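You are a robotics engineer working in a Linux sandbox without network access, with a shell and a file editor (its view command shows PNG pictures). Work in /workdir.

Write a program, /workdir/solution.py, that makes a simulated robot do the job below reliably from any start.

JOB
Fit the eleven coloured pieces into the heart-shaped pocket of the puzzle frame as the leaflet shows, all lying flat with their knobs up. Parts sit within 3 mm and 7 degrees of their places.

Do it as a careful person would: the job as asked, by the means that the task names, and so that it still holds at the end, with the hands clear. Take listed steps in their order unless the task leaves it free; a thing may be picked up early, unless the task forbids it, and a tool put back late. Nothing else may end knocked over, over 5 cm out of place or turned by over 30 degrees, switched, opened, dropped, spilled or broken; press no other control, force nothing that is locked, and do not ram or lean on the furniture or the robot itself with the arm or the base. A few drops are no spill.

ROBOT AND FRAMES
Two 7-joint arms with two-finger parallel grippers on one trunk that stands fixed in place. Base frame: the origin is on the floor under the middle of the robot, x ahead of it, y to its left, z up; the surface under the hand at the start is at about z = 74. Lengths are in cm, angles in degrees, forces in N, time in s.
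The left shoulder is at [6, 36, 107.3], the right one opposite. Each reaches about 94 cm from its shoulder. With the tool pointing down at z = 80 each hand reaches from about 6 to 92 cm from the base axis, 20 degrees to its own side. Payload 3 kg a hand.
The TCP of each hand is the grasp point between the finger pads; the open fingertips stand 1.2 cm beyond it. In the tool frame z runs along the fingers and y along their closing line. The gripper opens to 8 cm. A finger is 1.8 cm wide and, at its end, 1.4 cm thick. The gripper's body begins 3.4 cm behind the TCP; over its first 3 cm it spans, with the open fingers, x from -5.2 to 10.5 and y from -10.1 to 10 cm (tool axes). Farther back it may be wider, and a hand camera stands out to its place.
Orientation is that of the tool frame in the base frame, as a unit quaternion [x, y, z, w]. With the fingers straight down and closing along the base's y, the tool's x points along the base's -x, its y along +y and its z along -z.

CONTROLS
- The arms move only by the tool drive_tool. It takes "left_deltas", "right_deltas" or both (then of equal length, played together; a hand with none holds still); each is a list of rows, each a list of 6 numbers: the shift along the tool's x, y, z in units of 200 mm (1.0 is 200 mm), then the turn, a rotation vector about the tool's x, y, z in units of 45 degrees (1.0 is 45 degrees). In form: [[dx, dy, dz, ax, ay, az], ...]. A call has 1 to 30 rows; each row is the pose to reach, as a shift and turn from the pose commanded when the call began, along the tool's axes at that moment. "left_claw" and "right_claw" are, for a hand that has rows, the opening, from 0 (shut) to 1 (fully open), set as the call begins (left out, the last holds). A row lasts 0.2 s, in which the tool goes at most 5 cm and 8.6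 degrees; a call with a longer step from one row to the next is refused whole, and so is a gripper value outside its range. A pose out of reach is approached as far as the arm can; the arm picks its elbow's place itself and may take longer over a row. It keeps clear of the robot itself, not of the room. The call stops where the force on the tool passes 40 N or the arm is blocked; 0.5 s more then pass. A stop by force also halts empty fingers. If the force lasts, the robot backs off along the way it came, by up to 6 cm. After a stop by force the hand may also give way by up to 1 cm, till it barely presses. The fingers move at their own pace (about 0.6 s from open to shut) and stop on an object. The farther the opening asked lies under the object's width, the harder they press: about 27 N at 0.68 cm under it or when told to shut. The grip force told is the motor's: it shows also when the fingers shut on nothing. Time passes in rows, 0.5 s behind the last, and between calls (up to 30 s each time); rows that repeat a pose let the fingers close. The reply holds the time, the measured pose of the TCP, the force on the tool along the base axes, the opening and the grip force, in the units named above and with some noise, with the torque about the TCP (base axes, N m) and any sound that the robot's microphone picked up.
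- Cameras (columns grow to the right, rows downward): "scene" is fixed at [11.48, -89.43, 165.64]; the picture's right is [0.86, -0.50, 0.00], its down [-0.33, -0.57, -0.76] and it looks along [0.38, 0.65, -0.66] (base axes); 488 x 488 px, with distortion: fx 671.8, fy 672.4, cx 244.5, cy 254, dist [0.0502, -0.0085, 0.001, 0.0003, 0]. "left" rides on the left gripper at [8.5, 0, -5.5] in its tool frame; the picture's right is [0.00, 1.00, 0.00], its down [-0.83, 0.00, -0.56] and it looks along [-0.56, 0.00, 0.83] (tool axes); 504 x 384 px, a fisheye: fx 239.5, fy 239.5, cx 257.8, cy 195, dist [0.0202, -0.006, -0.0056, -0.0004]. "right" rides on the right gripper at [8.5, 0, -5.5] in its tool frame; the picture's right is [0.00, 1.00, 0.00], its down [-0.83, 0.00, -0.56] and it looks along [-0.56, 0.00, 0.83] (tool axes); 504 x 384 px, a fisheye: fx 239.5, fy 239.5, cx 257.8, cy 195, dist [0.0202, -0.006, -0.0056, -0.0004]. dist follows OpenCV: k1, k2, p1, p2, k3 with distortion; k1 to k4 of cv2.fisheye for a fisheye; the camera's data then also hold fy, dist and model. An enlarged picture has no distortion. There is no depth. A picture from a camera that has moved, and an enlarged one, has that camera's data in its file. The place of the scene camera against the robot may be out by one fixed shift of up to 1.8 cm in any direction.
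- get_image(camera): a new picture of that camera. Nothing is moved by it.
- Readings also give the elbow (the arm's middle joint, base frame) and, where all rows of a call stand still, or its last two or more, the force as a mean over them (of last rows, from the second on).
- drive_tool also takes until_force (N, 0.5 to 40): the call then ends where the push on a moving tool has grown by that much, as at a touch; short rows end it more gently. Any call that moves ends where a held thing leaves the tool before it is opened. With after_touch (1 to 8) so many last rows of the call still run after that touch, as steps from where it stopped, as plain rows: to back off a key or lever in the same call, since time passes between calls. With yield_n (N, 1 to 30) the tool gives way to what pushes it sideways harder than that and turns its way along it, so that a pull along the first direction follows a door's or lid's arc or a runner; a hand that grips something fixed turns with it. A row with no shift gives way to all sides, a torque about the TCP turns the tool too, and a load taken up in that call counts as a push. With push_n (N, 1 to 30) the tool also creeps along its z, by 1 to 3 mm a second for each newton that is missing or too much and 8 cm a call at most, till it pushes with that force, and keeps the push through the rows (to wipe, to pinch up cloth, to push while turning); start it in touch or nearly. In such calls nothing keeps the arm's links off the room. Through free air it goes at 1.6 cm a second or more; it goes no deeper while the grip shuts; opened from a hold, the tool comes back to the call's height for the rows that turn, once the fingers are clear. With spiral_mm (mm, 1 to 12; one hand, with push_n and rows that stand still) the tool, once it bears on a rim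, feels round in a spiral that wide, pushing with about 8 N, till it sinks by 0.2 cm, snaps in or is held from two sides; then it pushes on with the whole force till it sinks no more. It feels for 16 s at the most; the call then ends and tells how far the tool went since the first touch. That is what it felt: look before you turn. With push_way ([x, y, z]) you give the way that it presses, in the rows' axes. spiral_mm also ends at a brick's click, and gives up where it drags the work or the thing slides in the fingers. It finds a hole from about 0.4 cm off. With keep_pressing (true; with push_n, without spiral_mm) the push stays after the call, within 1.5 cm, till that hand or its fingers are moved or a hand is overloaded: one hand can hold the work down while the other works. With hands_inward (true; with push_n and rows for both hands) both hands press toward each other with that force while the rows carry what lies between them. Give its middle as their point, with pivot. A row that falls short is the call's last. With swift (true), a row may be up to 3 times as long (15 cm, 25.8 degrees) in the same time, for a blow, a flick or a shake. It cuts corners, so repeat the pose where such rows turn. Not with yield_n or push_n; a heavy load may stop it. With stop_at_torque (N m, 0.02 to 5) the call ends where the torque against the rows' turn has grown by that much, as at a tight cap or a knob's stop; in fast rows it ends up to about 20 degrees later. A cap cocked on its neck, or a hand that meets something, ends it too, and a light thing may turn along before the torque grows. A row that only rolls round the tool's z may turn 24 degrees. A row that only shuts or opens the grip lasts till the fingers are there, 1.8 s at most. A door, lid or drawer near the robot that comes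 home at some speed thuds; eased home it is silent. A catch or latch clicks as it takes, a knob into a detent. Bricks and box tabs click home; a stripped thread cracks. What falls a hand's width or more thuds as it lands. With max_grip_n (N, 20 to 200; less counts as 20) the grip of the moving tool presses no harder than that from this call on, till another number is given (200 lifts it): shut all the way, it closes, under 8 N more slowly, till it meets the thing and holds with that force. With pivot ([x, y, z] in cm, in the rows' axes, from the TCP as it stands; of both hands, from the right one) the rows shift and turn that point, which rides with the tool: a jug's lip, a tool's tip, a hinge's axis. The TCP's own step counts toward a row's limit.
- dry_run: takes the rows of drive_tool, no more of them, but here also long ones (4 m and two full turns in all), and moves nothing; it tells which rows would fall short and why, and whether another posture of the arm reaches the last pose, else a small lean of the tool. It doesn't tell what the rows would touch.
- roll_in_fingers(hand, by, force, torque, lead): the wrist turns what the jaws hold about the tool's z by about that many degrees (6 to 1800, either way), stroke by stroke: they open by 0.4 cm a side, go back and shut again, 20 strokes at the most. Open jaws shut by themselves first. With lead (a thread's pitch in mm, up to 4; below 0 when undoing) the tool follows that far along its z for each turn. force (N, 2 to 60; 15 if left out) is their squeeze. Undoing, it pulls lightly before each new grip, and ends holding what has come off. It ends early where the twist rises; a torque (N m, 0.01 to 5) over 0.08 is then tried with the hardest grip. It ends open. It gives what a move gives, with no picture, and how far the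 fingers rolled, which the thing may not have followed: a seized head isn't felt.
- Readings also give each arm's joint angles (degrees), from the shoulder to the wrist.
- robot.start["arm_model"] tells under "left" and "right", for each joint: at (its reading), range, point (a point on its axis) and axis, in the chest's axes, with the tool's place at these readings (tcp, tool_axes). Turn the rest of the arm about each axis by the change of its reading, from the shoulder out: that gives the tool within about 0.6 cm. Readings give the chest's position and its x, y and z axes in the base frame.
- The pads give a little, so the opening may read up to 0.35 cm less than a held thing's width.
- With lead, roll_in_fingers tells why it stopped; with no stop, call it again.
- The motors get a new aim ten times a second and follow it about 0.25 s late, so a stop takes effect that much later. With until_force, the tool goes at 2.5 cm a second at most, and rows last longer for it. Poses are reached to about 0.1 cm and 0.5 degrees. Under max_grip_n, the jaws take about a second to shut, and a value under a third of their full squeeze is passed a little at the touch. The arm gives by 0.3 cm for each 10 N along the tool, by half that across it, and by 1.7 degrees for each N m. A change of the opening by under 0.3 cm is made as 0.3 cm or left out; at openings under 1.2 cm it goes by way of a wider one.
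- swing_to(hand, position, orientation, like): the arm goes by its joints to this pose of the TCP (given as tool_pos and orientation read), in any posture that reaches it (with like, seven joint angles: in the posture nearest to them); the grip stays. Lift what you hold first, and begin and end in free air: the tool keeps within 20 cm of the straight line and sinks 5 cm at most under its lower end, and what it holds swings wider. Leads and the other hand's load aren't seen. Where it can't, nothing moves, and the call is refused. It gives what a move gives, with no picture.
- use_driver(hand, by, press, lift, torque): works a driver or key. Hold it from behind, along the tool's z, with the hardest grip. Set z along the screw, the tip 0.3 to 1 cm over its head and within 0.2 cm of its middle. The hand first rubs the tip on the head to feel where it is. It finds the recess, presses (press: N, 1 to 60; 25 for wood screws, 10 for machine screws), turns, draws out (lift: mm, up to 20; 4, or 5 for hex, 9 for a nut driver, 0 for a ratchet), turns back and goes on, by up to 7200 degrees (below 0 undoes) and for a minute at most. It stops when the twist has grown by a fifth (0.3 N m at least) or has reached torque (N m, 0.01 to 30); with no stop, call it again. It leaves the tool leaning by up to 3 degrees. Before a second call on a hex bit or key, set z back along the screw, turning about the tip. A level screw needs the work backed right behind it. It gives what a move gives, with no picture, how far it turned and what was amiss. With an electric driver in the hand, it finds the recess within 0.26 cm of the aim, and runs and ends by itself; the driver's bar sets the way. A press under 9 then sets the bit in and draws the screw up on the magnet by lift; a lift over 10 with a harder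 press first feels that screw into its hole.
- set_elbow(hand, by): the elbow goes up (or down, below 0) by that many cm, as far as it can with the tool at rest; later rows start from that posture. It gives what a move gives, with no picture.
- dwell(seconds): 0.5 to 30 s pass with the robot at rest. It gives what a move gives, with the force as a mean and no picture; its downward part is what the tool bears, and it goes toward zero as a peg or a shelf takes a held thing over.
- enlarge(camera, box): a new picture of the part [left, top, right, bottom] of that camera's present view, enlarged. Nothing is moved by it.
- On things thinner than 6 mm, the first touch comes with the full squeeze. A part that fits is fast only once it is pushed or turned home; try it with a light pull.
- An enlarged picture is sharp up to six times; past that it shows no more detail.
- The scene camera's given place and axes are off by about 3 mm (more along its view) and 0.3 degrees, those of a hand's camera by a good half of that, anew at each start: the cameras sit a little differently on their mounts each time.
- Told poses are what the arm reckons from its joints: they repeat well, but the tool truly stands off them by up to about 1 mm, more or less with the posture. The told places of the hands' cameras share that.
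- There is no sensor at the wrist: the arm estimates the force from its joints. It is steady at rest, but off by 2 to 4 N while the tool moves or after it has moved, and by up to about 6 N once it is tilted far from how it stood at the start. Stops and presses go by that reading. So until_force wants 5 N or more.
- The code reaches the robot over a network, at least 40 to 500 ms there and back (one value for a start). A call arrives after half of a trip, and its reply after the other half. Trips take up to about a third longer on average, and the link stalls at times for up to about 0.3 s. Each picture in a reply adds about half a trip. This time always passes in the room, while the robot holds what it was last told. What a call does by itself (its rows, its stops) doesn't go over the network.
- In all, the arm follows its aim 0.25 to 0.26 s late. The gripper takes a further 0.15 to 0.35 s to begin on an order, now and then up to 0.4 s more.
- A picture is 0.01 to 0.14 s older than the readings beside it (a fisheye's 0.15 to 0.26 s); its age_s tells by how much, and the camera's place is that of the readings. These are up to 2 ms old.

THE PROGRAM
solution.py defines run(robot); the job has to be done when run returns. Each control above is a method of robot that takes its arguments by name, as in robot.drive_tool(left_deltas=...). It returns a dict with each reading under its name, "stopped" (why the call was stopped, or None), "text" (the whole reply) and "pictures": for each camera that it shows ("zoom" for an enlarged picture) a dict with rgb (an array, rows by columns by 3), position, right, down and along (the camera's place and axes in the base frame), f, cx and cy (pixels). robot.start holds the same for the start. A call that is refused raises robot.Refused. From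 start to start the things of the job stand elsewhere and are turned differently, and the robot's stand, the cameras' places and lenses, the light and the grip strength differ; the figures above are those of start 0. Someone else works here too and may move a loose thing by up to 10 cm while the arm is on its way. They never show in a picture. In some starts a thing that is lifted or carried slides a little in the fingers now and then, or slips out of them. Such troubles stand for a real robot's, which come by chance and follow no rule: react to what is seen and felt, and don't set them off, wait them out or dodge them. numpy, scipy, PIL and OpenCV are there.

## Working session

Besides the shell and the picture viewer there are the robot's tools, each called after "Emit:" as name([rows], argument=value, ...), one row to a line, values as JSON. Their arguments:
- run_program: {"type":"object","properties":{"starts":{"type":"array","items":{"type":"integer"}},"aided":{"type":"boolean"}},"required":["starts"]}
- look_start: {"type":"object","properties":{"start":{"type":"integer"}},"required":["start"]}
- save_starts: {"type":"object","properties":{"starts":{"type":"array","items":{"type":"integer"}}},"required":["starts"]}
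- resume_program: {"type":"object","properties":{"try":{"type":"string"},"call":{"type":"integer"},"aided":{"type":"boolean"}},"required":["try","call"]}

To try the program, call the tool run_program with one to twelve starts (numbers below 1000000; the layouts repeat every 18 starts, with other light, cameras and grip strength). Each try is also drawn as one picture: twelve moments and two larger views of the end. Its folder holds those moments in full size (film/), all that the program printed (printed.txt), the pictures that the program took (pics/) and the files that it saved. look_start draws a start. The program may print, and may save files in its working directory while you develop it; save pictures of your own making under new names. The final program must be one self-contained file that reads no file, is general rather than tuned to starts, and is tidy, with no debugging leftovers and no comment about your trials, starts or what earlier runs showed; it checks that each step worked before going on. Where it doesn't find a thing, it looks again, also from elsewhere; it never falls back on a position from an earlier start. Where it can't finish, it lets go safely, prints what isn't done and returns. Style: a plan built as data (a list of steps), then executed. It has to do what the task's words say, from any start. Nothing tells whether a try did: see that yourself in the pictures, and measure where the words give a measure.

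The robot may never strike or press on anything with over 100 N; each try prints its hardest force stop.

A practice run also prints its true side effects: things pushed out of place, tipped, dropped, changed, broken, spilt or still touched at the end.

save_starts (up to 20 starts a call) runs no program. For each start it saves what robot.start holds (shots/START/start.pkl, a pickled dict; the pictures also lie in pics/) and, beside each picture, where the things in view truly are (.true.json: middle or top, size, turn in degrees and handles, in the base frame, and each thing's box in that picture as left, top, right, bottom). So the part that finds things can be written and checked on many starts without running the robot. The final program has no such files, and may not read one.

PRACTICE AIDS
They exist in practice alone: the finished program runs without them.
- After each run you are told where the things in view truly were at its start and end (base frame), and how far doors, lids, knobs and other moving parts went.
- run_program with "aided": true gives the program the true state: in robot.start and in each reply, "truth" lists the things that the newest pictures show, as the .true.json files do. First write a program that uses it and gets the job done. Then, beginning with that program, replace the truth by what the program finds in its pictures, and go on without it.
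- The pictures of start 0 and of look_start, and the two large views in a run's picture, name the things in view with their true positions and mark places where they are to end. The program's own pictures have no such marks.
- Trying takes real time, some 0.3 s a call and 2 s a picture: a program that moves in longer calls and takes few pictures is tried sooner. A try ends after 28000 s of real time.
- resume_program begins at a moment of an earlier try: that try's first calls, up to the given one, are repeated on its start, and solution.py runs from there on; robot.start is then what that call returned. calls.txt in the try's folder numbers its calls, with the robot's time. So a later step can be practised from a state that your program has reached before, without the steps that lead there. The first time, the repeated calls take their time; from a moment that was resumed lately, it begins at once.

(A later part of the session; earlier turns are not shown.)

View /workdir/dev/t.png

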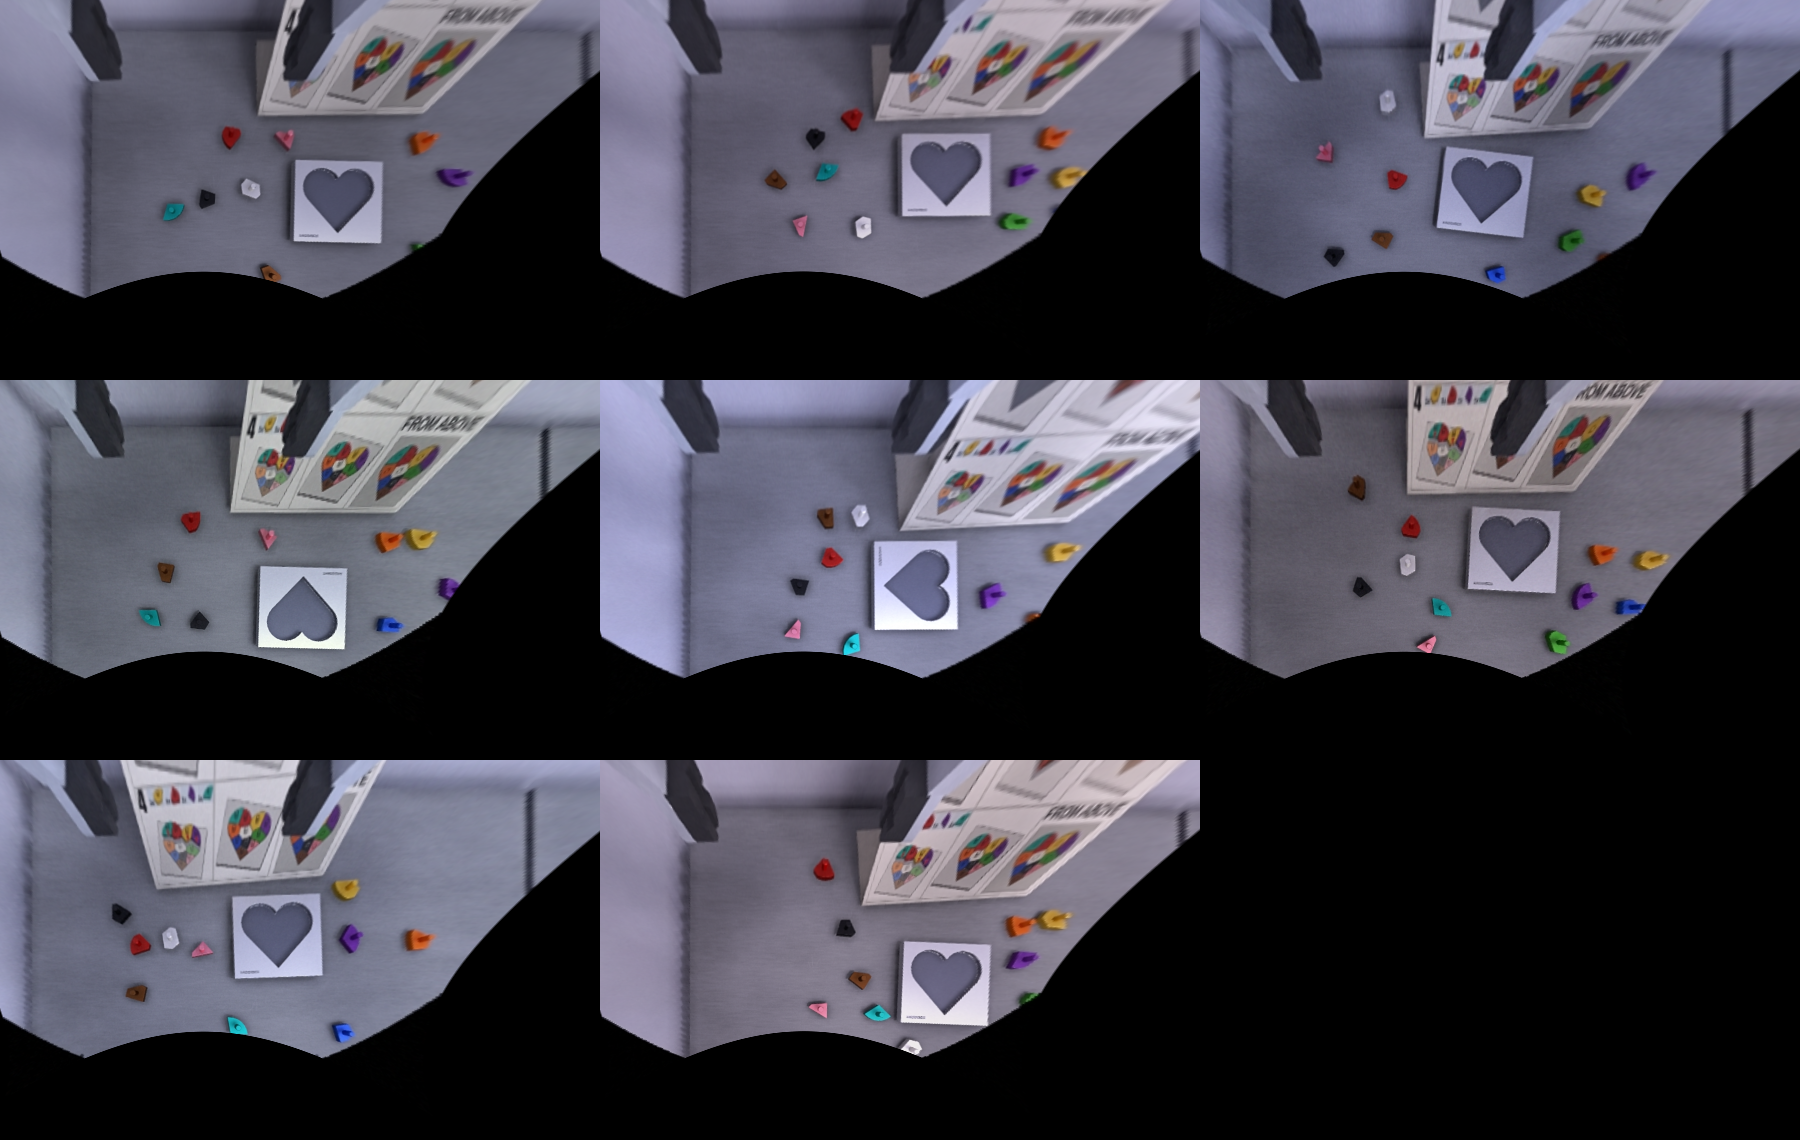

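```bash
cd /workdir; ls; ls dev runs; cat dev/base.py; cat dev/meas.py
```

```text
dev
pics
runs
shots
solution.py
start0
dev:
base.py
col.py
ex2.py
ex3.py
ex4.py
ex5.py
ex6.py
ex7.py
fitframe.py
fitpieces.py
frameq.pkl
handprof.py
layouts.py
leaf.npy
leaf.png
leaf.py
lp.py
m0.png
m1.png
meas.py
mont.py
pieces.pkl
t.png
t2.png
tile.py

runs:
002_start1
003_start16
004_start1
005_start1
006_start1
007_start1
008_start1
009_start23
009_start24
009_start25
009_start27
009_start28
009_start29
009_start31
009_start34
010_start6
import numpy as np, cv2, pickle, time
from scipy.spatial.transform import Rotation as Rot
SZ={(4.0,4.8):'black',(4.2,4.8):'pink',(4.3,6.3):'purple',(4.4,5.1):'red',(4.5,5.0):'blue',(4.7,4.6):'teal',(4.7,5.7):'yellow',(5.2,4.8):'orange',(5.3,4.5):'white',(5.6,4.8):'brown',(6.3,4.5):'green'}
def named(tr):
    return {(SZ.get(tuple(t['size'][:2]),'?') if t['name']=='puzzle piece' else t['name']):t for t in tr}
def tool_rot(yaw,tilt=0.0):
    """tilt>0 raises the camera side"""
    return Rot.from_euler('z',yaw,degrees=True).as_matrix()@np.diag([-1.,1,-1])@Rot.from_euler('y',tilt,degrees=True).as_matrix()
def project(pic,P):
    d=np.atleast_2d(P)-pic['position']
    x,y,z=d@pic['right'],d@pic['down'],d@pic['along']
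    if pic.get('model')=='fisheye':
        r=np.hypot(x,y)+1e-12; th=np.arctan2(r,z); k=pic['dist']
        td=th*(1+k[0]*th**2+k[1]*th**4+k[2]*th**6+k[3]*th**8)
        u,v=x/r*td,y/r*td
    else:
        u,v=x/z,y/z
        if pic.get('model')=='radial':
            k=pic['dist']; r2=u*u+v*v; g=1+k[0]*r2+k[1]*r2**2+k[4]*r2**3
            u,v=u*g+2*k[2]*u*v+k[3]*(r2+2*u*u),v*g+k[2]*(r2+2*v*v)+2*k[3]*u*v
    return np.stack([pic['f']*u+pic['cx'],pic.get('fy',pic['f'])*v+pic['cy']],1)
class Rig:
    def __init__(s,robot):
        s.robot=robot; s.last=dict(robot.start); s.log=[]
        s.cmd={h:s.pose(h) for h in ('left','right')}
        s.lens={h:robot.start['pictures'][h] for h in ('left','right')}
    def pose(s,h):
        return np.array(s.last[h+'_tool_pos']),Rot.from_quat(s.last[h+'_orientation']).as_matrix()
    def drive(s,h,rows,claw=None,**kw):
        a={h+'_deltas':[[float(v) for v in r] for r in rows]}
        if claw is not None: a[h+'_claw']=claw
        s.last=s.robot.drive_tool(**a,**kw)
        if s.last['stopped']: print('STOP',s.last['stopped'])
        return s.last
    def path(s,h,poses,claw=None,**kw):
        for i in range(0,len(poses),30):
            p0,R0=s.cmd[h]
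            rows=[np.r_[R0.T@(p-p0)/20,Rot.from_matrix(R0.T@R).as_rotvec(degrees=True)/45] for p,R in poses[i:i+30]]
            s.drive(h,rows,claw,**kw)
            s.cmd[h]=s.pose(h) if s.last['stopped'] else poses[i:i+30][-1]
    def line(s,h,p,R,claw=None,step=3.5,hold=0,**kw):
        p0,R0=s.cmd[h]; p=np.array(p,float); rv=Rot.from_matrix(R0.T@R).as_rotvec()
        n=int(max(1,np.ceil(np.linalg.norm(p-p0)/step),np.ceil(np.degrees(np.linalg.norm(rv))/7.5)))
        s.path(h,[(p0+(p-p0)*t,R0@Rot.from_rotvec(rv*t).as_matrix()) for t in list(np.arange(1,n+1)/n)+[1]*hold],claw,**kw)
    def camera(s,h):
        p,R=s.pose(h)
        return dict(s.lens[h],position=p+R@[8.5,0,-5.5],right=R@[0,1,0],down=R@[-.826,0,-.5636],along=R@[-.5636,0,.826])
    def zoom(s,h,P,r,tag):
        cam=s.camera(h)
        a=np.linspace(0,2*np.pi,16)
        uv=project(cam,np.array(P)+r*np.stack([np.cos(a),np.sin(a),0*a],1))
        c=(uv.min(0)+uv.max(0))/2; w=(uv.max(0)-uv.min(0)).max()/2
        box=[max(0,c[0]-w),max(0,c[1]-w),min(504,c[0]+w),min(384,c[1]+w)]
        r=s.robot.enlarge(camera=h,box=[int(v) for v in box])
        pic=r['pictures']['zoom']; s.keep(h,pic,tag); return pic
    def shot(s,h,tag):
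        pic=s.robot.get_image(camera=h)['pictures'][h]; s.keep(h,pic,tag); return pic
    def keep(s,h,pic,tag):
        s.log.append(dict(tag=tag,hand=h,pic=pic,read={k:v for k,v in s.last.items() if k not in('pictures','text')}))
    def save(s,name='log.pkl'):
        pickle.dump(s.log,open(name,'wb'))
import numpy as np, cv2, pickle
from scipy.spatial.transform import Rotation as Rot
from scipy.optimize import least_squares
from scipy.ndimage import map_coordinates, gaussian_filter1d
exec(open('/workdir/dev/base.py').read())
def adj(pic,m):
    """camera-frame mount correction m=(t3 cm, r3 deg)"""
    A=np.stack([pic['right'],pic['down'],pic['along']],1)
    U,_,Vt=np.linalg.svd(A); A=U@Vt
    B=A@Rot.from_rotvec(m[3:6],degrees=True).as_matrix()
    return dict(pic,position=pic['position']+A@m[:3],right=B[:,0],down=B[:,1],along=B[:,2])
def back(pic,uv,z):
    uv=np.atleast_2d(uv)
    d=((uv[:,0]-pic['cx'])/pic['f'])[:,None]*pic['right']+((uv[:,1]-pic['cy'])/pic['f'])[:,None]*pic['down']+pic['along']
    return pic['position']+d*((z-pic['position'][2])/d[:,2])[:,None]
def profile(img,uv,n,r,step=0.25):
    t=np.arange(-r,r+1e-6,step)
    P=uv[:,None]+t[None,:,None]*n[:,None]
    img=img.astype(np.float32)
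    if img.ndim==2: img=img[...,None]
    return t,np.stack([map_coordinates(img[...,c],[P[...,1],P[...,0]],order=1,mode='nearest') for c in range(img.shape[2])],-1)
def edge(img,uv,n,r,sign=0):
    t,V=profile(img,uv,n,r+3)
    G=gaussian_filter1d(V,3,axis=1,order=1)*4
    g=np.linalg.norm(G,axis=2) if sign==0 else sign*G.sum(2)/np.sqrt(G.shape[2])
    g[:,np.abs(t)>r]=0
    i=np.clip(g.argmax(1),1,len(t)-2); k=np.arange(len(uv))
    a,b,c=g[k,i-1],g[k,i],g[k,i+1]
    off=t[i]+0.25*0.5*(a-c)/np.minimum(a-2*b+c,-1e-6)
    return off,b
def R2(a):
    a=np.radians(a); return np.array([[np.cos(a),-np.sin(a)],[np.sin(a),np.cos(a)]])
def polysamp(poly,sp,margin=0.15,closed=True):
    ids,ts=[],[]
    for i in range(len(poly)-(0 if closed else 1)):
        L=np.linalg.norm(poly[(i+1)%len(poly)]-poly[i])
        if L<2*margin: continue
        n=max(1,int((L-2*margin)/sp)); t=(margin+(np.arange(n)+.5)/n*(L-2*margin))/L
        ids+= [i]*n; ts+=list(t)
    return np.array(ids),np.array(ts)
def polypts(poly,ids,ts):
    a,b=poly[ids],poly[(ids+1)%len(poly)]
    d=b-a; d/=np.linalg.norm(d,axis=1)[:,None]
    return a+(b-a)*ts[:,None],d
def lift(xy,z): return np.c_[xy,np.full(len(xy),z)]
def img_norm(pic,P,D):
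    uv=project(pic,P); t=project(pic,P+0.01*D)-uv; t/=np.linalg.norm(t,axis=1)[:,None]
    return uv,np.c_[-t[:,1],t[:,0]]
class Res: pass
def gn(f,x,iters=4,nrob=None,eps=1e-4):
    x=x.copy()
    for _ in range(iters):
        r=f(x); J=np.stack([(f(x+eps*e)-r)/eps for e in np.eye(len(x))],1)
        for _ in range(1):
            dx=np.zeros(len(x))
            for k in range(6):
                rr=r+J@dx; w=1/(1+rr**2)
                if nrob is not None: w[len(r)-nrob:]=1
                dx=-np.linalg.solve(J.T@(J*w[:,None])+1e-6*np.eye(len(x)),J.T@(w*r))
        x+=dx
    o=Res(); o.x=x; return o
```

```bash
cd /workdir; cat dev/fitframe.py; cat dev/fitpieces.py; cat dev/lp.py; cat dev/layouts.py
```

```text
from meas import *
L=[e for e in pickle.load(open('/workdir/runs/004_start1/log.pkl','rb')) if e['tag']=='frame']
px=np.array([(637,245),(682,187),(738,145),(803,117),(873,106),(944,114),(1010,139),(1068,181),(1112,236),(1141,301),(1153,371),(1147,441),(1123,508),(1083,566),(637,1056)],float)
half0=np.c_[(px[:,0]-637)/60,(594-px[:,1])/60]
def heart(h):
    h=h.copy(); h[0,0]=0; h[-1,0]=0
    return np.vstack([h[::-1],(h[1:-1]*[-1,1])])   # CCW from the tip
N=len(L)
def unpack(x):
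    return dict(pose=x[:3],z=x[3],W=x[4],H=x[5],m=x[6:12],half=x[12:42].reshape(-1,2),dv=x[42:].reshape(-1,6))
def world(q,xy): return lift(xy@R2(q['pose'][2]).T+q['pose'][:2],q['z'])
def polys(q):
    W,H=q['W']/2,q['H']/2
    return [np.array([[-W,-H],[W,-H],[W,H],[-W,H]]),heart(q['half'])]
x=np.r_[66.7,-0.3,-91,75.9,21.2,19.8,np.zeros(6),half0.ravel(),np.zeros(6*N)]
for rng,free in ((8,0),(4,0),(2.5,1),(2,1)):
    q=unpack(x); obs=[]
    for k,e in enumerate(L):
        pic=adj(e['pic'],q['m']+q['dv'][k])
        for j,poly in enumerate(polys(q)):
            ids,ts=polysamp(poly,0.3,0.2); xy,d=polypts(poly,ids,ts)
            uv,n=img_norm(pic,world(q,xy),lift(d@R2(q['pose'][2]).T,0))
            inward=project(pic,world(q,xy+0.1*np.c_[-d[:,1],d[:,0]]*(1 if j==0 else -1)))-uv
            n*=np.sign((inward*n).sum(1))[:,None]
            off,s=edge(pic['rgb'],uv,n,rng,1)
            t,V=profile(pic['rgb'],uv,n,6)
            nw=np.c_[d[:,1],-d[:,0]]@R2(q['pose'][2]).T*(1 if j==0 else -1)
            facing=((pic['position']-world(q,xy))[:,:2]*nw).sum(1)>0
            ok=(uv>8).all(1)&(uv<495).all(1)&(s>6)&(V[:,-4:].mean((1,2))>110)
            obs.append((k,j,ids[ok],ts[ok],(uv+n*off[:,None])[ok],n[ok],facing[ok]))
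    def f(x,raw=False):
        q=unpack(x); P=polys(q); pics=[adj(e['pic'],q['m']+q['dv'][k]) for k,e in enumerate(L)]
        r=[((project(pics[k],world(q,polypts(P[j],i,t)[0]))-u)*n).sum(1) for k,j,i,t,u,n,fa in obs]
        if raw: return r
        r=[a*np.where(o[6],.3,1) for a,o in zip(r,obs)]
        pr=np.r_[q['m'][:3]/.2,q['m'][3:]/.2,(q['dv'][:,:3]/.03).ravel(),(q['dv'][:,3:]/.05).ravel(),(q['half']-half0).ravel()/(.3 if free else .003),(q['W']-21.2)/.03,(q['H']-19.8)/.03,(q['z']-75.9)/.06]
        return np.r_[np.concatenate(r)/.5,pr]
    r=least_squares(f,x,loss='soft_l1',x_scale='jac',max_nfev=15); x=r.x; q=unpack(x)
    rr=f(x,True); fa=np.concatenate([o[6] for o in obs]); ra=np.concatenate(rr)
    print(rng,'rms',np.median(np.abs(ra[~fa]))*1.48,'facing bias',np.median(ra[fa]),np.median(ra[~fa]),q['pose'].round(3),q['z'].round(3),q['W'].round(3),q['H'].round(3),q['m'].round(3))
np.set_printoptions(suppress=True,linewidth=150)
print(q['dv'].round(3)); print(np.c_[q['half'],half0].round(3))
h=q['half'][:-1]; h[0,0]=0
c=least_squares(lambda c:np.linalg.norm(h-c[:2],axis=1)-c[2],[4,3.5,4.6]); print(c.x,c.fun.round(3)); print(np.diff(np.degrees(np.arctan2(*(h-c.x[:2]).T[::-1]))).round(2))
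pickle.dump(q,open('frameq.pkl','wb'))
from meas import *
from layouts import truth
from scipy.sparse import lil_matrix
np.set_printoptions(suppress=True,linewidth=170)
LOG=pickle.load(open('/workdir/runs/004_start1/log.pkl','rb'))
L=[e for e in LOG if e['tag']!='frame']
fq=pickle.load(open('frameq.pkl','rb'))
CX,CY,RR,TIP=4.005,3.480,4.644,-7.761
a0=np.arccos(-CX/RR); d=np.array([0-CX,TIP-CY]); a1=np.arctan2(d[1],d[0])+np.arccos(RR/np.linalg.norm(d))
print('arc',np.degrees([a0,a1,(a0-a1)/13]), np.degrees(np.arctan2(fq['half'][13,1]-CY,fq['half'][13,0]-CX)))
a1=np.arctan2(fq['half'][13,1]-CY,fq['half'][13,0]-CX)
aa=np.linspace(a1,a0,14); right=np.c_[CX+RR*np.cos(aa),CY+RR*np.sin(aa)]
HEART=np.vstack([[0,TIP],right,(right[::-1][1:]*[-1,1])])  # CCW: 0 tip, 1..14 right (14 cusp), 15..27 left
J=dict(A=(404,108),B=(369,362),C=(121,385),D=(429,420),E=(637,353),F=(637,245),G=(752,452),H=(891,367),I=(924,112),J=(1127,498),K=(1016,642),L=(785,596),M=(745,540),N=(543,627),O=(434,547),P=(274,656),Q=(453,851),R=(543,765),S=(758,829),T=(793,885))
JN=list(J); cm=lambda p:np.array([(p[0]-637)/60,(594-p[1])/60])
J0=np.array([cm(J[k]) for k in JN])
KN=dict(teal=(274,259),red=(495,270),yellow=(782,270),purple=(1022,305),orange=(285,487),white=(585,487),green=(921,512),blue=(432,689),black=(671,686),pink=(853,715),brown=(623,891))
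# CCW chains of inner edges; rim edges by index (edge i runs HEART[i]->HEART[i+1])
CELL=dict(teal=('CBA',range(18,24)),red=('ABDEF',range(14,18)),yellow=('FEGHI',range(9,14)),purple=('IHJ',range(3,9)),orange=('PODBC',range(24,28)),
          white=('DONMGED',[]),green=('JHGMLK',range(0,2)),blue=('QRNOP',[27]),black=('NRSLMN',[]),pink=('KLST',[0]),brown=('TSRQ',[27,0]))
CELL['purple']=('IHJ',range(2,9)); CELL['green']=('JHGMLK',range(0,3))
NAMES=list(CELL)
def lines(n,Jx,g,gr):
    ch,rim=CELL[n]; out=[]
    for a,b in zip(ch,ch[1:]): out.append((Jx[JN.index(a)],Jx[JN.index(b)],g))
    for i in rim: out.append((HEART[i],HEART[(i+1)%28],gr))
    return out
def inset(ls):
    Ns=[];cs=[]
    for a,b,g in ls:
        d=(b-a)/np.linalg.norm(b-a); nn=np.array([d[1],-d[0]]); Ns.append(nn); cs.append(nn@a-g)
    return np.array([np.linalg.solve([Ns[i-1],Ns[i]],[cs[i-1],cs[i]]) for i in range(len(ls))])
K0=np.array([cm(KN[n]) for n in NAMES])
T=truth(1); pose0=[]
for i,n in enumerate(NAMES):
    P=inset(lines(n,J0,.03,.06)); c=(P.min(0)+P.max(0))/2
    print(n,np.ptp(P,axis=0).round(2),T[n]['size'],np.linalg.norm(np.roll(P,-1,0)-P,axis=1).round(2))
    pose0.append(np.r_[np.array(T[n]['centre'][:2])+R2(T[n]['yaw'])@(K0[i]-c),T[n]['yaw']])
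NV=len(L)
sizes=dict(J=40,K=22,g=2,h=4,pose=33,m=12,dv=6*NV)
def unpack(x):
    q={};i=0
    for k,s in sizes.items(): q[k]=x[i:i+s]; i+=s
    for k,s in (('J',2),('K',2),('pose',3),('m',6),('dv',6)): q[k]=q[k].reshape(-1,s)
    return q
x=np.r_[J0.ravel(),K0.ravel(),.03,.06,74.05,1.0,2.9,.65,np.ravel(pose0),np.zeros(12),np.zeros(6*NV)]
def model(q):
    return [inset(lines(n,q['J'],*q['g']))-q['K'][i] for i,n in enumerate(NAMES)]
def cam(q,k): return adj(L[k]['pic'],q['m'][int(L[k]['hand']=='left')]+q['dv'][k])
def W(q,i,xy,h): return lift(xy@R2(q['pose'][i,2]).T+q['pose'][i,:2],q['h'][0]+h)
def knobsil(q,i,pic):
    v=pic['position'][:2]-q['pose'][i,:2]; D=np.linalg.norm(v)
    return D,np.arctan2(v[1],v[0])
for rng in (9,5,3,2,2,2):
    q=unpack(x); M=model(q); obs=[]
    for k,e in enumerate(L):
        i=NAMES.index(e['tag']); pic=cam(q,k); Rz=R2(q['pose'][i,2])
        ids,ts=polysamp(M[i],0.12,0.12); xy,d=polypts(M[i],ids,ts); nw=np.c_[d[:,1],-d[:,0]]@Rz.T
        v=pic['position']-W(q,i,xy,0.5); face=(v[:,:2]*nw).sum(1)/np.linalg.norm(v,axis=1)
        tipuv=project(pic,W(q,i,np.zeros((1,2)),2.9))
        for lev,sel in ((1,face<-0.02),(0,face>0.25),(1,face>0.3)):
            P=W(q,i,xy,q['h'][1]*lev); uv,n=img_norm(pic,P,lift(d@Rz.T,0))
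            off,s=edge(pic['rgb'],uv,n,rng)
            ok=sel&(uv>8).all(1)&(uv<495).all(1)&(s>3)&(np.linalg.norm(uv-tipuv,axis=1)>0.95*pic['f']/16)
            kind=0 if sel is not None and lev==1 and (face[sel]<0).all() else (1 if lev==0 else 2)
            obs.append((k,i,kind,ids[ok],ts[ok],(uv+n*off[:,None])[ok],n[ok]*np.sign(((project(pic,P+lift(nw,0)*.05)-uv)*n).sum(1))[ok,None]))
        # knob: flat top circle (inside the chamfer)
        a=np.linspace(0,2*np.pi,40,endpoint=False); c=np.c_[np.cos(a),np.sin(a)]
        P=W(q,i,c*(q['h'][3]-.1),q['h'][2]+.1); uv,n=img_norm(pic,P,lift(np.c_[-c[:,1],c[:,0]]@Rz.T,0))
        off,s=edge(pic['rgb'],uv,n,min(rng,3)); ok=s>2.5
        if rng<=3: obs.append((k,i,3,None,c[ok],(uv+n*off[:,None])[ok],n[ok]))
    def f(x,raw=False):
        q=unpack(x); M=model(q); pics=[cam(q,k) for k in range(NV)]; r=[]
        for k,i,kind,ids,ts,u,n in obs:
            if kind==3: P=W(q,i,ts*(q['h'][3]-.1),q['h'][2]+.1)
            else: P=W(q,i,polypts(M[i],ids,ts)[0],q['h'][1]*(kind!=1))
            r.append(((project(pics[k],P)-u)*n).sum(1)*(1 if raw else (1,.25,.0,.3)[kind]))
        if raw: return r
        pr=np.r_[(q['J']-J0).ravel()/.03,(q['K']-K0).ravel()/.02,q['m'][:,:3].ravel()/.2,q['m'][:,3:].ravel()/.2,(q['m'][0]-fq['m'])/.01,(q['dv'][:,:3]/.02).ravel(),(q['dv'][:,3:]/.04).ravel(),(q['h']-[74.05,1,2.9,.65])/[.1,.2,.1,.1]]
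        return np.r_[np.concatenate(r)/.6,pr*1.5]
    r=gn(f,x,2,40+22+12+6+6*NV+4); x=r.x; q=unpack(x); rr=f(x,True)
    print(rng,[(kd,np.median(v).round(2),(1.48*np.median(np.abs(v))).round(2)) for kd in range(4) for v in [np.concatenate([a for a,o in zip(rr,obs) if o[2]==kd]+[np.zeros(1)])]],q['g'].round(4),q['h'].round(3),q['m'].round(3).tolist(),flush=True)
M=model(q)
print(np.c_[q['J'],q['J']-J0].round(3)); print(np.c_[q['K'],q['K']-K0].round(3)); print(q['dv'].std(0))
for i,n in enumerate(NAMES):
    e=np.concatenate([np.c_[o[3],a] for a,o in zip(rr,obs) if o[1]==i and o[2]==0])
    P=M[i]; Q=np.roll(P,-1,0); cr=P[:,0]*Q[:,1]-P[:,1]*Q[:,0]
    print(n,np.ptp(P,axis=0).round(3),T[n]['size'][:2],'yaw',q['pose'][i,2].round(2),T[n]['yaw'],'centroid',(((P+Q)*cr[:,None]).sum(0)/(3*cr.sum())).round(3),[float(np.median(e[e[:,0]==j,1]).round(2)) if (e[:,0]==j).any() else None for j in range(len(P))])
pickle.dump(dict(q=q,M=dict(zip(NAMES,M)),K=dict(zip(NAMES,q['K'])),HEART=HEART,pose=dict(zip(NAMES,q['pose']))),open('pieces.pkl','wb'))
import numpy as np, pickle, itertools
from scipy.optimize import linprog
d=pickle.load(open('pieces.pkl','rb')); M,K,H=d['M'],d['K'],d['HEART']
names=list(M)
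def edges(P):
    D=np.roll(P,-1,0)-P; L=np.linalg.norm(D,axis=1); return P,D/L[:,None],np.c_[D[:,1],-D[:,0]]/L[:,None],L
con=[]  # (a,b,point,normal)
for a in names:
    P,T,N,L=edges(M[a]+K[a])
    for i in range(len(P)):
        m=P[i]+T[i]*L[i]/2; other=None
        for b in names:
            if b==a: continue
            Q,_,Nb,_=edges(M[b]+K[b])
            if (((m+N[i]*.2-Q)*Nb).sum(1)<0).all(): other=b
        for p in (P[i],P[i]+T[i]*L[i]): con.append((a,other,p,N[i]))
def row(a,p,n): r=p-K[a]; return np.array([n[0],n[1],n[1]*r[0]-n[0]*r[1]])
def solve(order,g=.06,lim=.13):
    nv=11*7+1; A=[];B=[]; ix=lambda a,e:order.index(a)*7+3*e
    for a,b,p,n in con:
        r=np.zeros(nv); r[ix(a,0):ix(a,0)+3]=row(a,p,n)
        if b: r[ix(b,0):ix(b,0)+3]=-row(b,p,n)
        A.append(r);B.append(g)
        if b is None or order.index(b)<order.index(a):
            r=np.zeros(nv); r[ix(a,1):ix(a,1)+3]=row(a,p,n); r[order.index(a)*7+6]=1
            if b: r[ix(b,0):ix(b,0)+3]=-row(b,p,n)
            A.append(r);B.append(g)
    for k in range(11): r=np.zeros(nv); r[-1]=1; r[k*7+6]=-1; A.append(r);B.append(0)
    c=np.zeros(nv); c[-1]=-10; c[6:77:7]=-1
    r=linprog(c,A,B,bounds=([(-lim,lim)]*2+[(-.02,.02)]+[(-.4,.4)]*2+[(-.02,.02)]+[(0,.2)])*11+[(0,1)])
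    return r.x[-1],r.x[:77].reshape(11,7)
np.set_printoptions(suppress=True,precision=2,linewidth=150)
res=[]
for p3 in itertools.permutations(['orange','white','green']):
  for p4 in itertools.permutations(['yellow','red','purple','teal']):
    o=['brown','blue','black','pink']+list(p3)+list(p4); m,x=solve(o); res.append((m+.01*x[:,6].sum(),o,x))
res.sort(key=lambda r:-r[0])
for m,o,x in res[:3]+res[-1:]: print(o[4:],x[:,6]*10)
m,o,x=res[0]
for a,r in zip(o,x): print(a,r*[10,10,57,10,10,57,10])
import json, numpy as np
SZ={(4.0,4.8):'black',(4.2,4.8):'pink',(4.3,6.3):'purple',(4.4,5.1):'red',(4.5,5.0):'blue',(4.7,4.6):'teal',(4.7,5.7):'yellow',(5.2,4.8):'orange',(5.3,4.5):'white',(5.6,4.8):'brown',(6.3,4.5):'green'}
def truth(s):
    th={}
    for c in ['scene','left','right']:
        for t in json.load(open(f'/workdir/shots/{s}/pics/000_{c}.true.json'))['things']:
            n=SZ[tuple(t['size'][:2])] if t['name']=='puzzle piece' else t['name']
            th[n]=t
    return th
if __name__=='__main__':
    for s in range(18):
        th=truth(s)
        d=lambda c:(np.hypot(c[0]-6,c[1]-36),np.hypot(c[0]-6,c[1]+36))
        f=th['puzzle frame']
        print(s,'frame L %.1f R %.1f'%d(f['centre']),f['yaw'],'far:',[(n,round(min(d(t['centre'])),1)) for n,t in th.items() if t['name']=='puzzle piece' and min(d(t['centre']))>77])
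        P=np.array([t['centre'][:2] for t in th.values() if t['name']=='puzzle piece'])
        D=np.linalg.norm(P[:,None]-P[None],axis=2)+np.eye(len(P))*99
        print('      min spacing',D.min().round(1))
```

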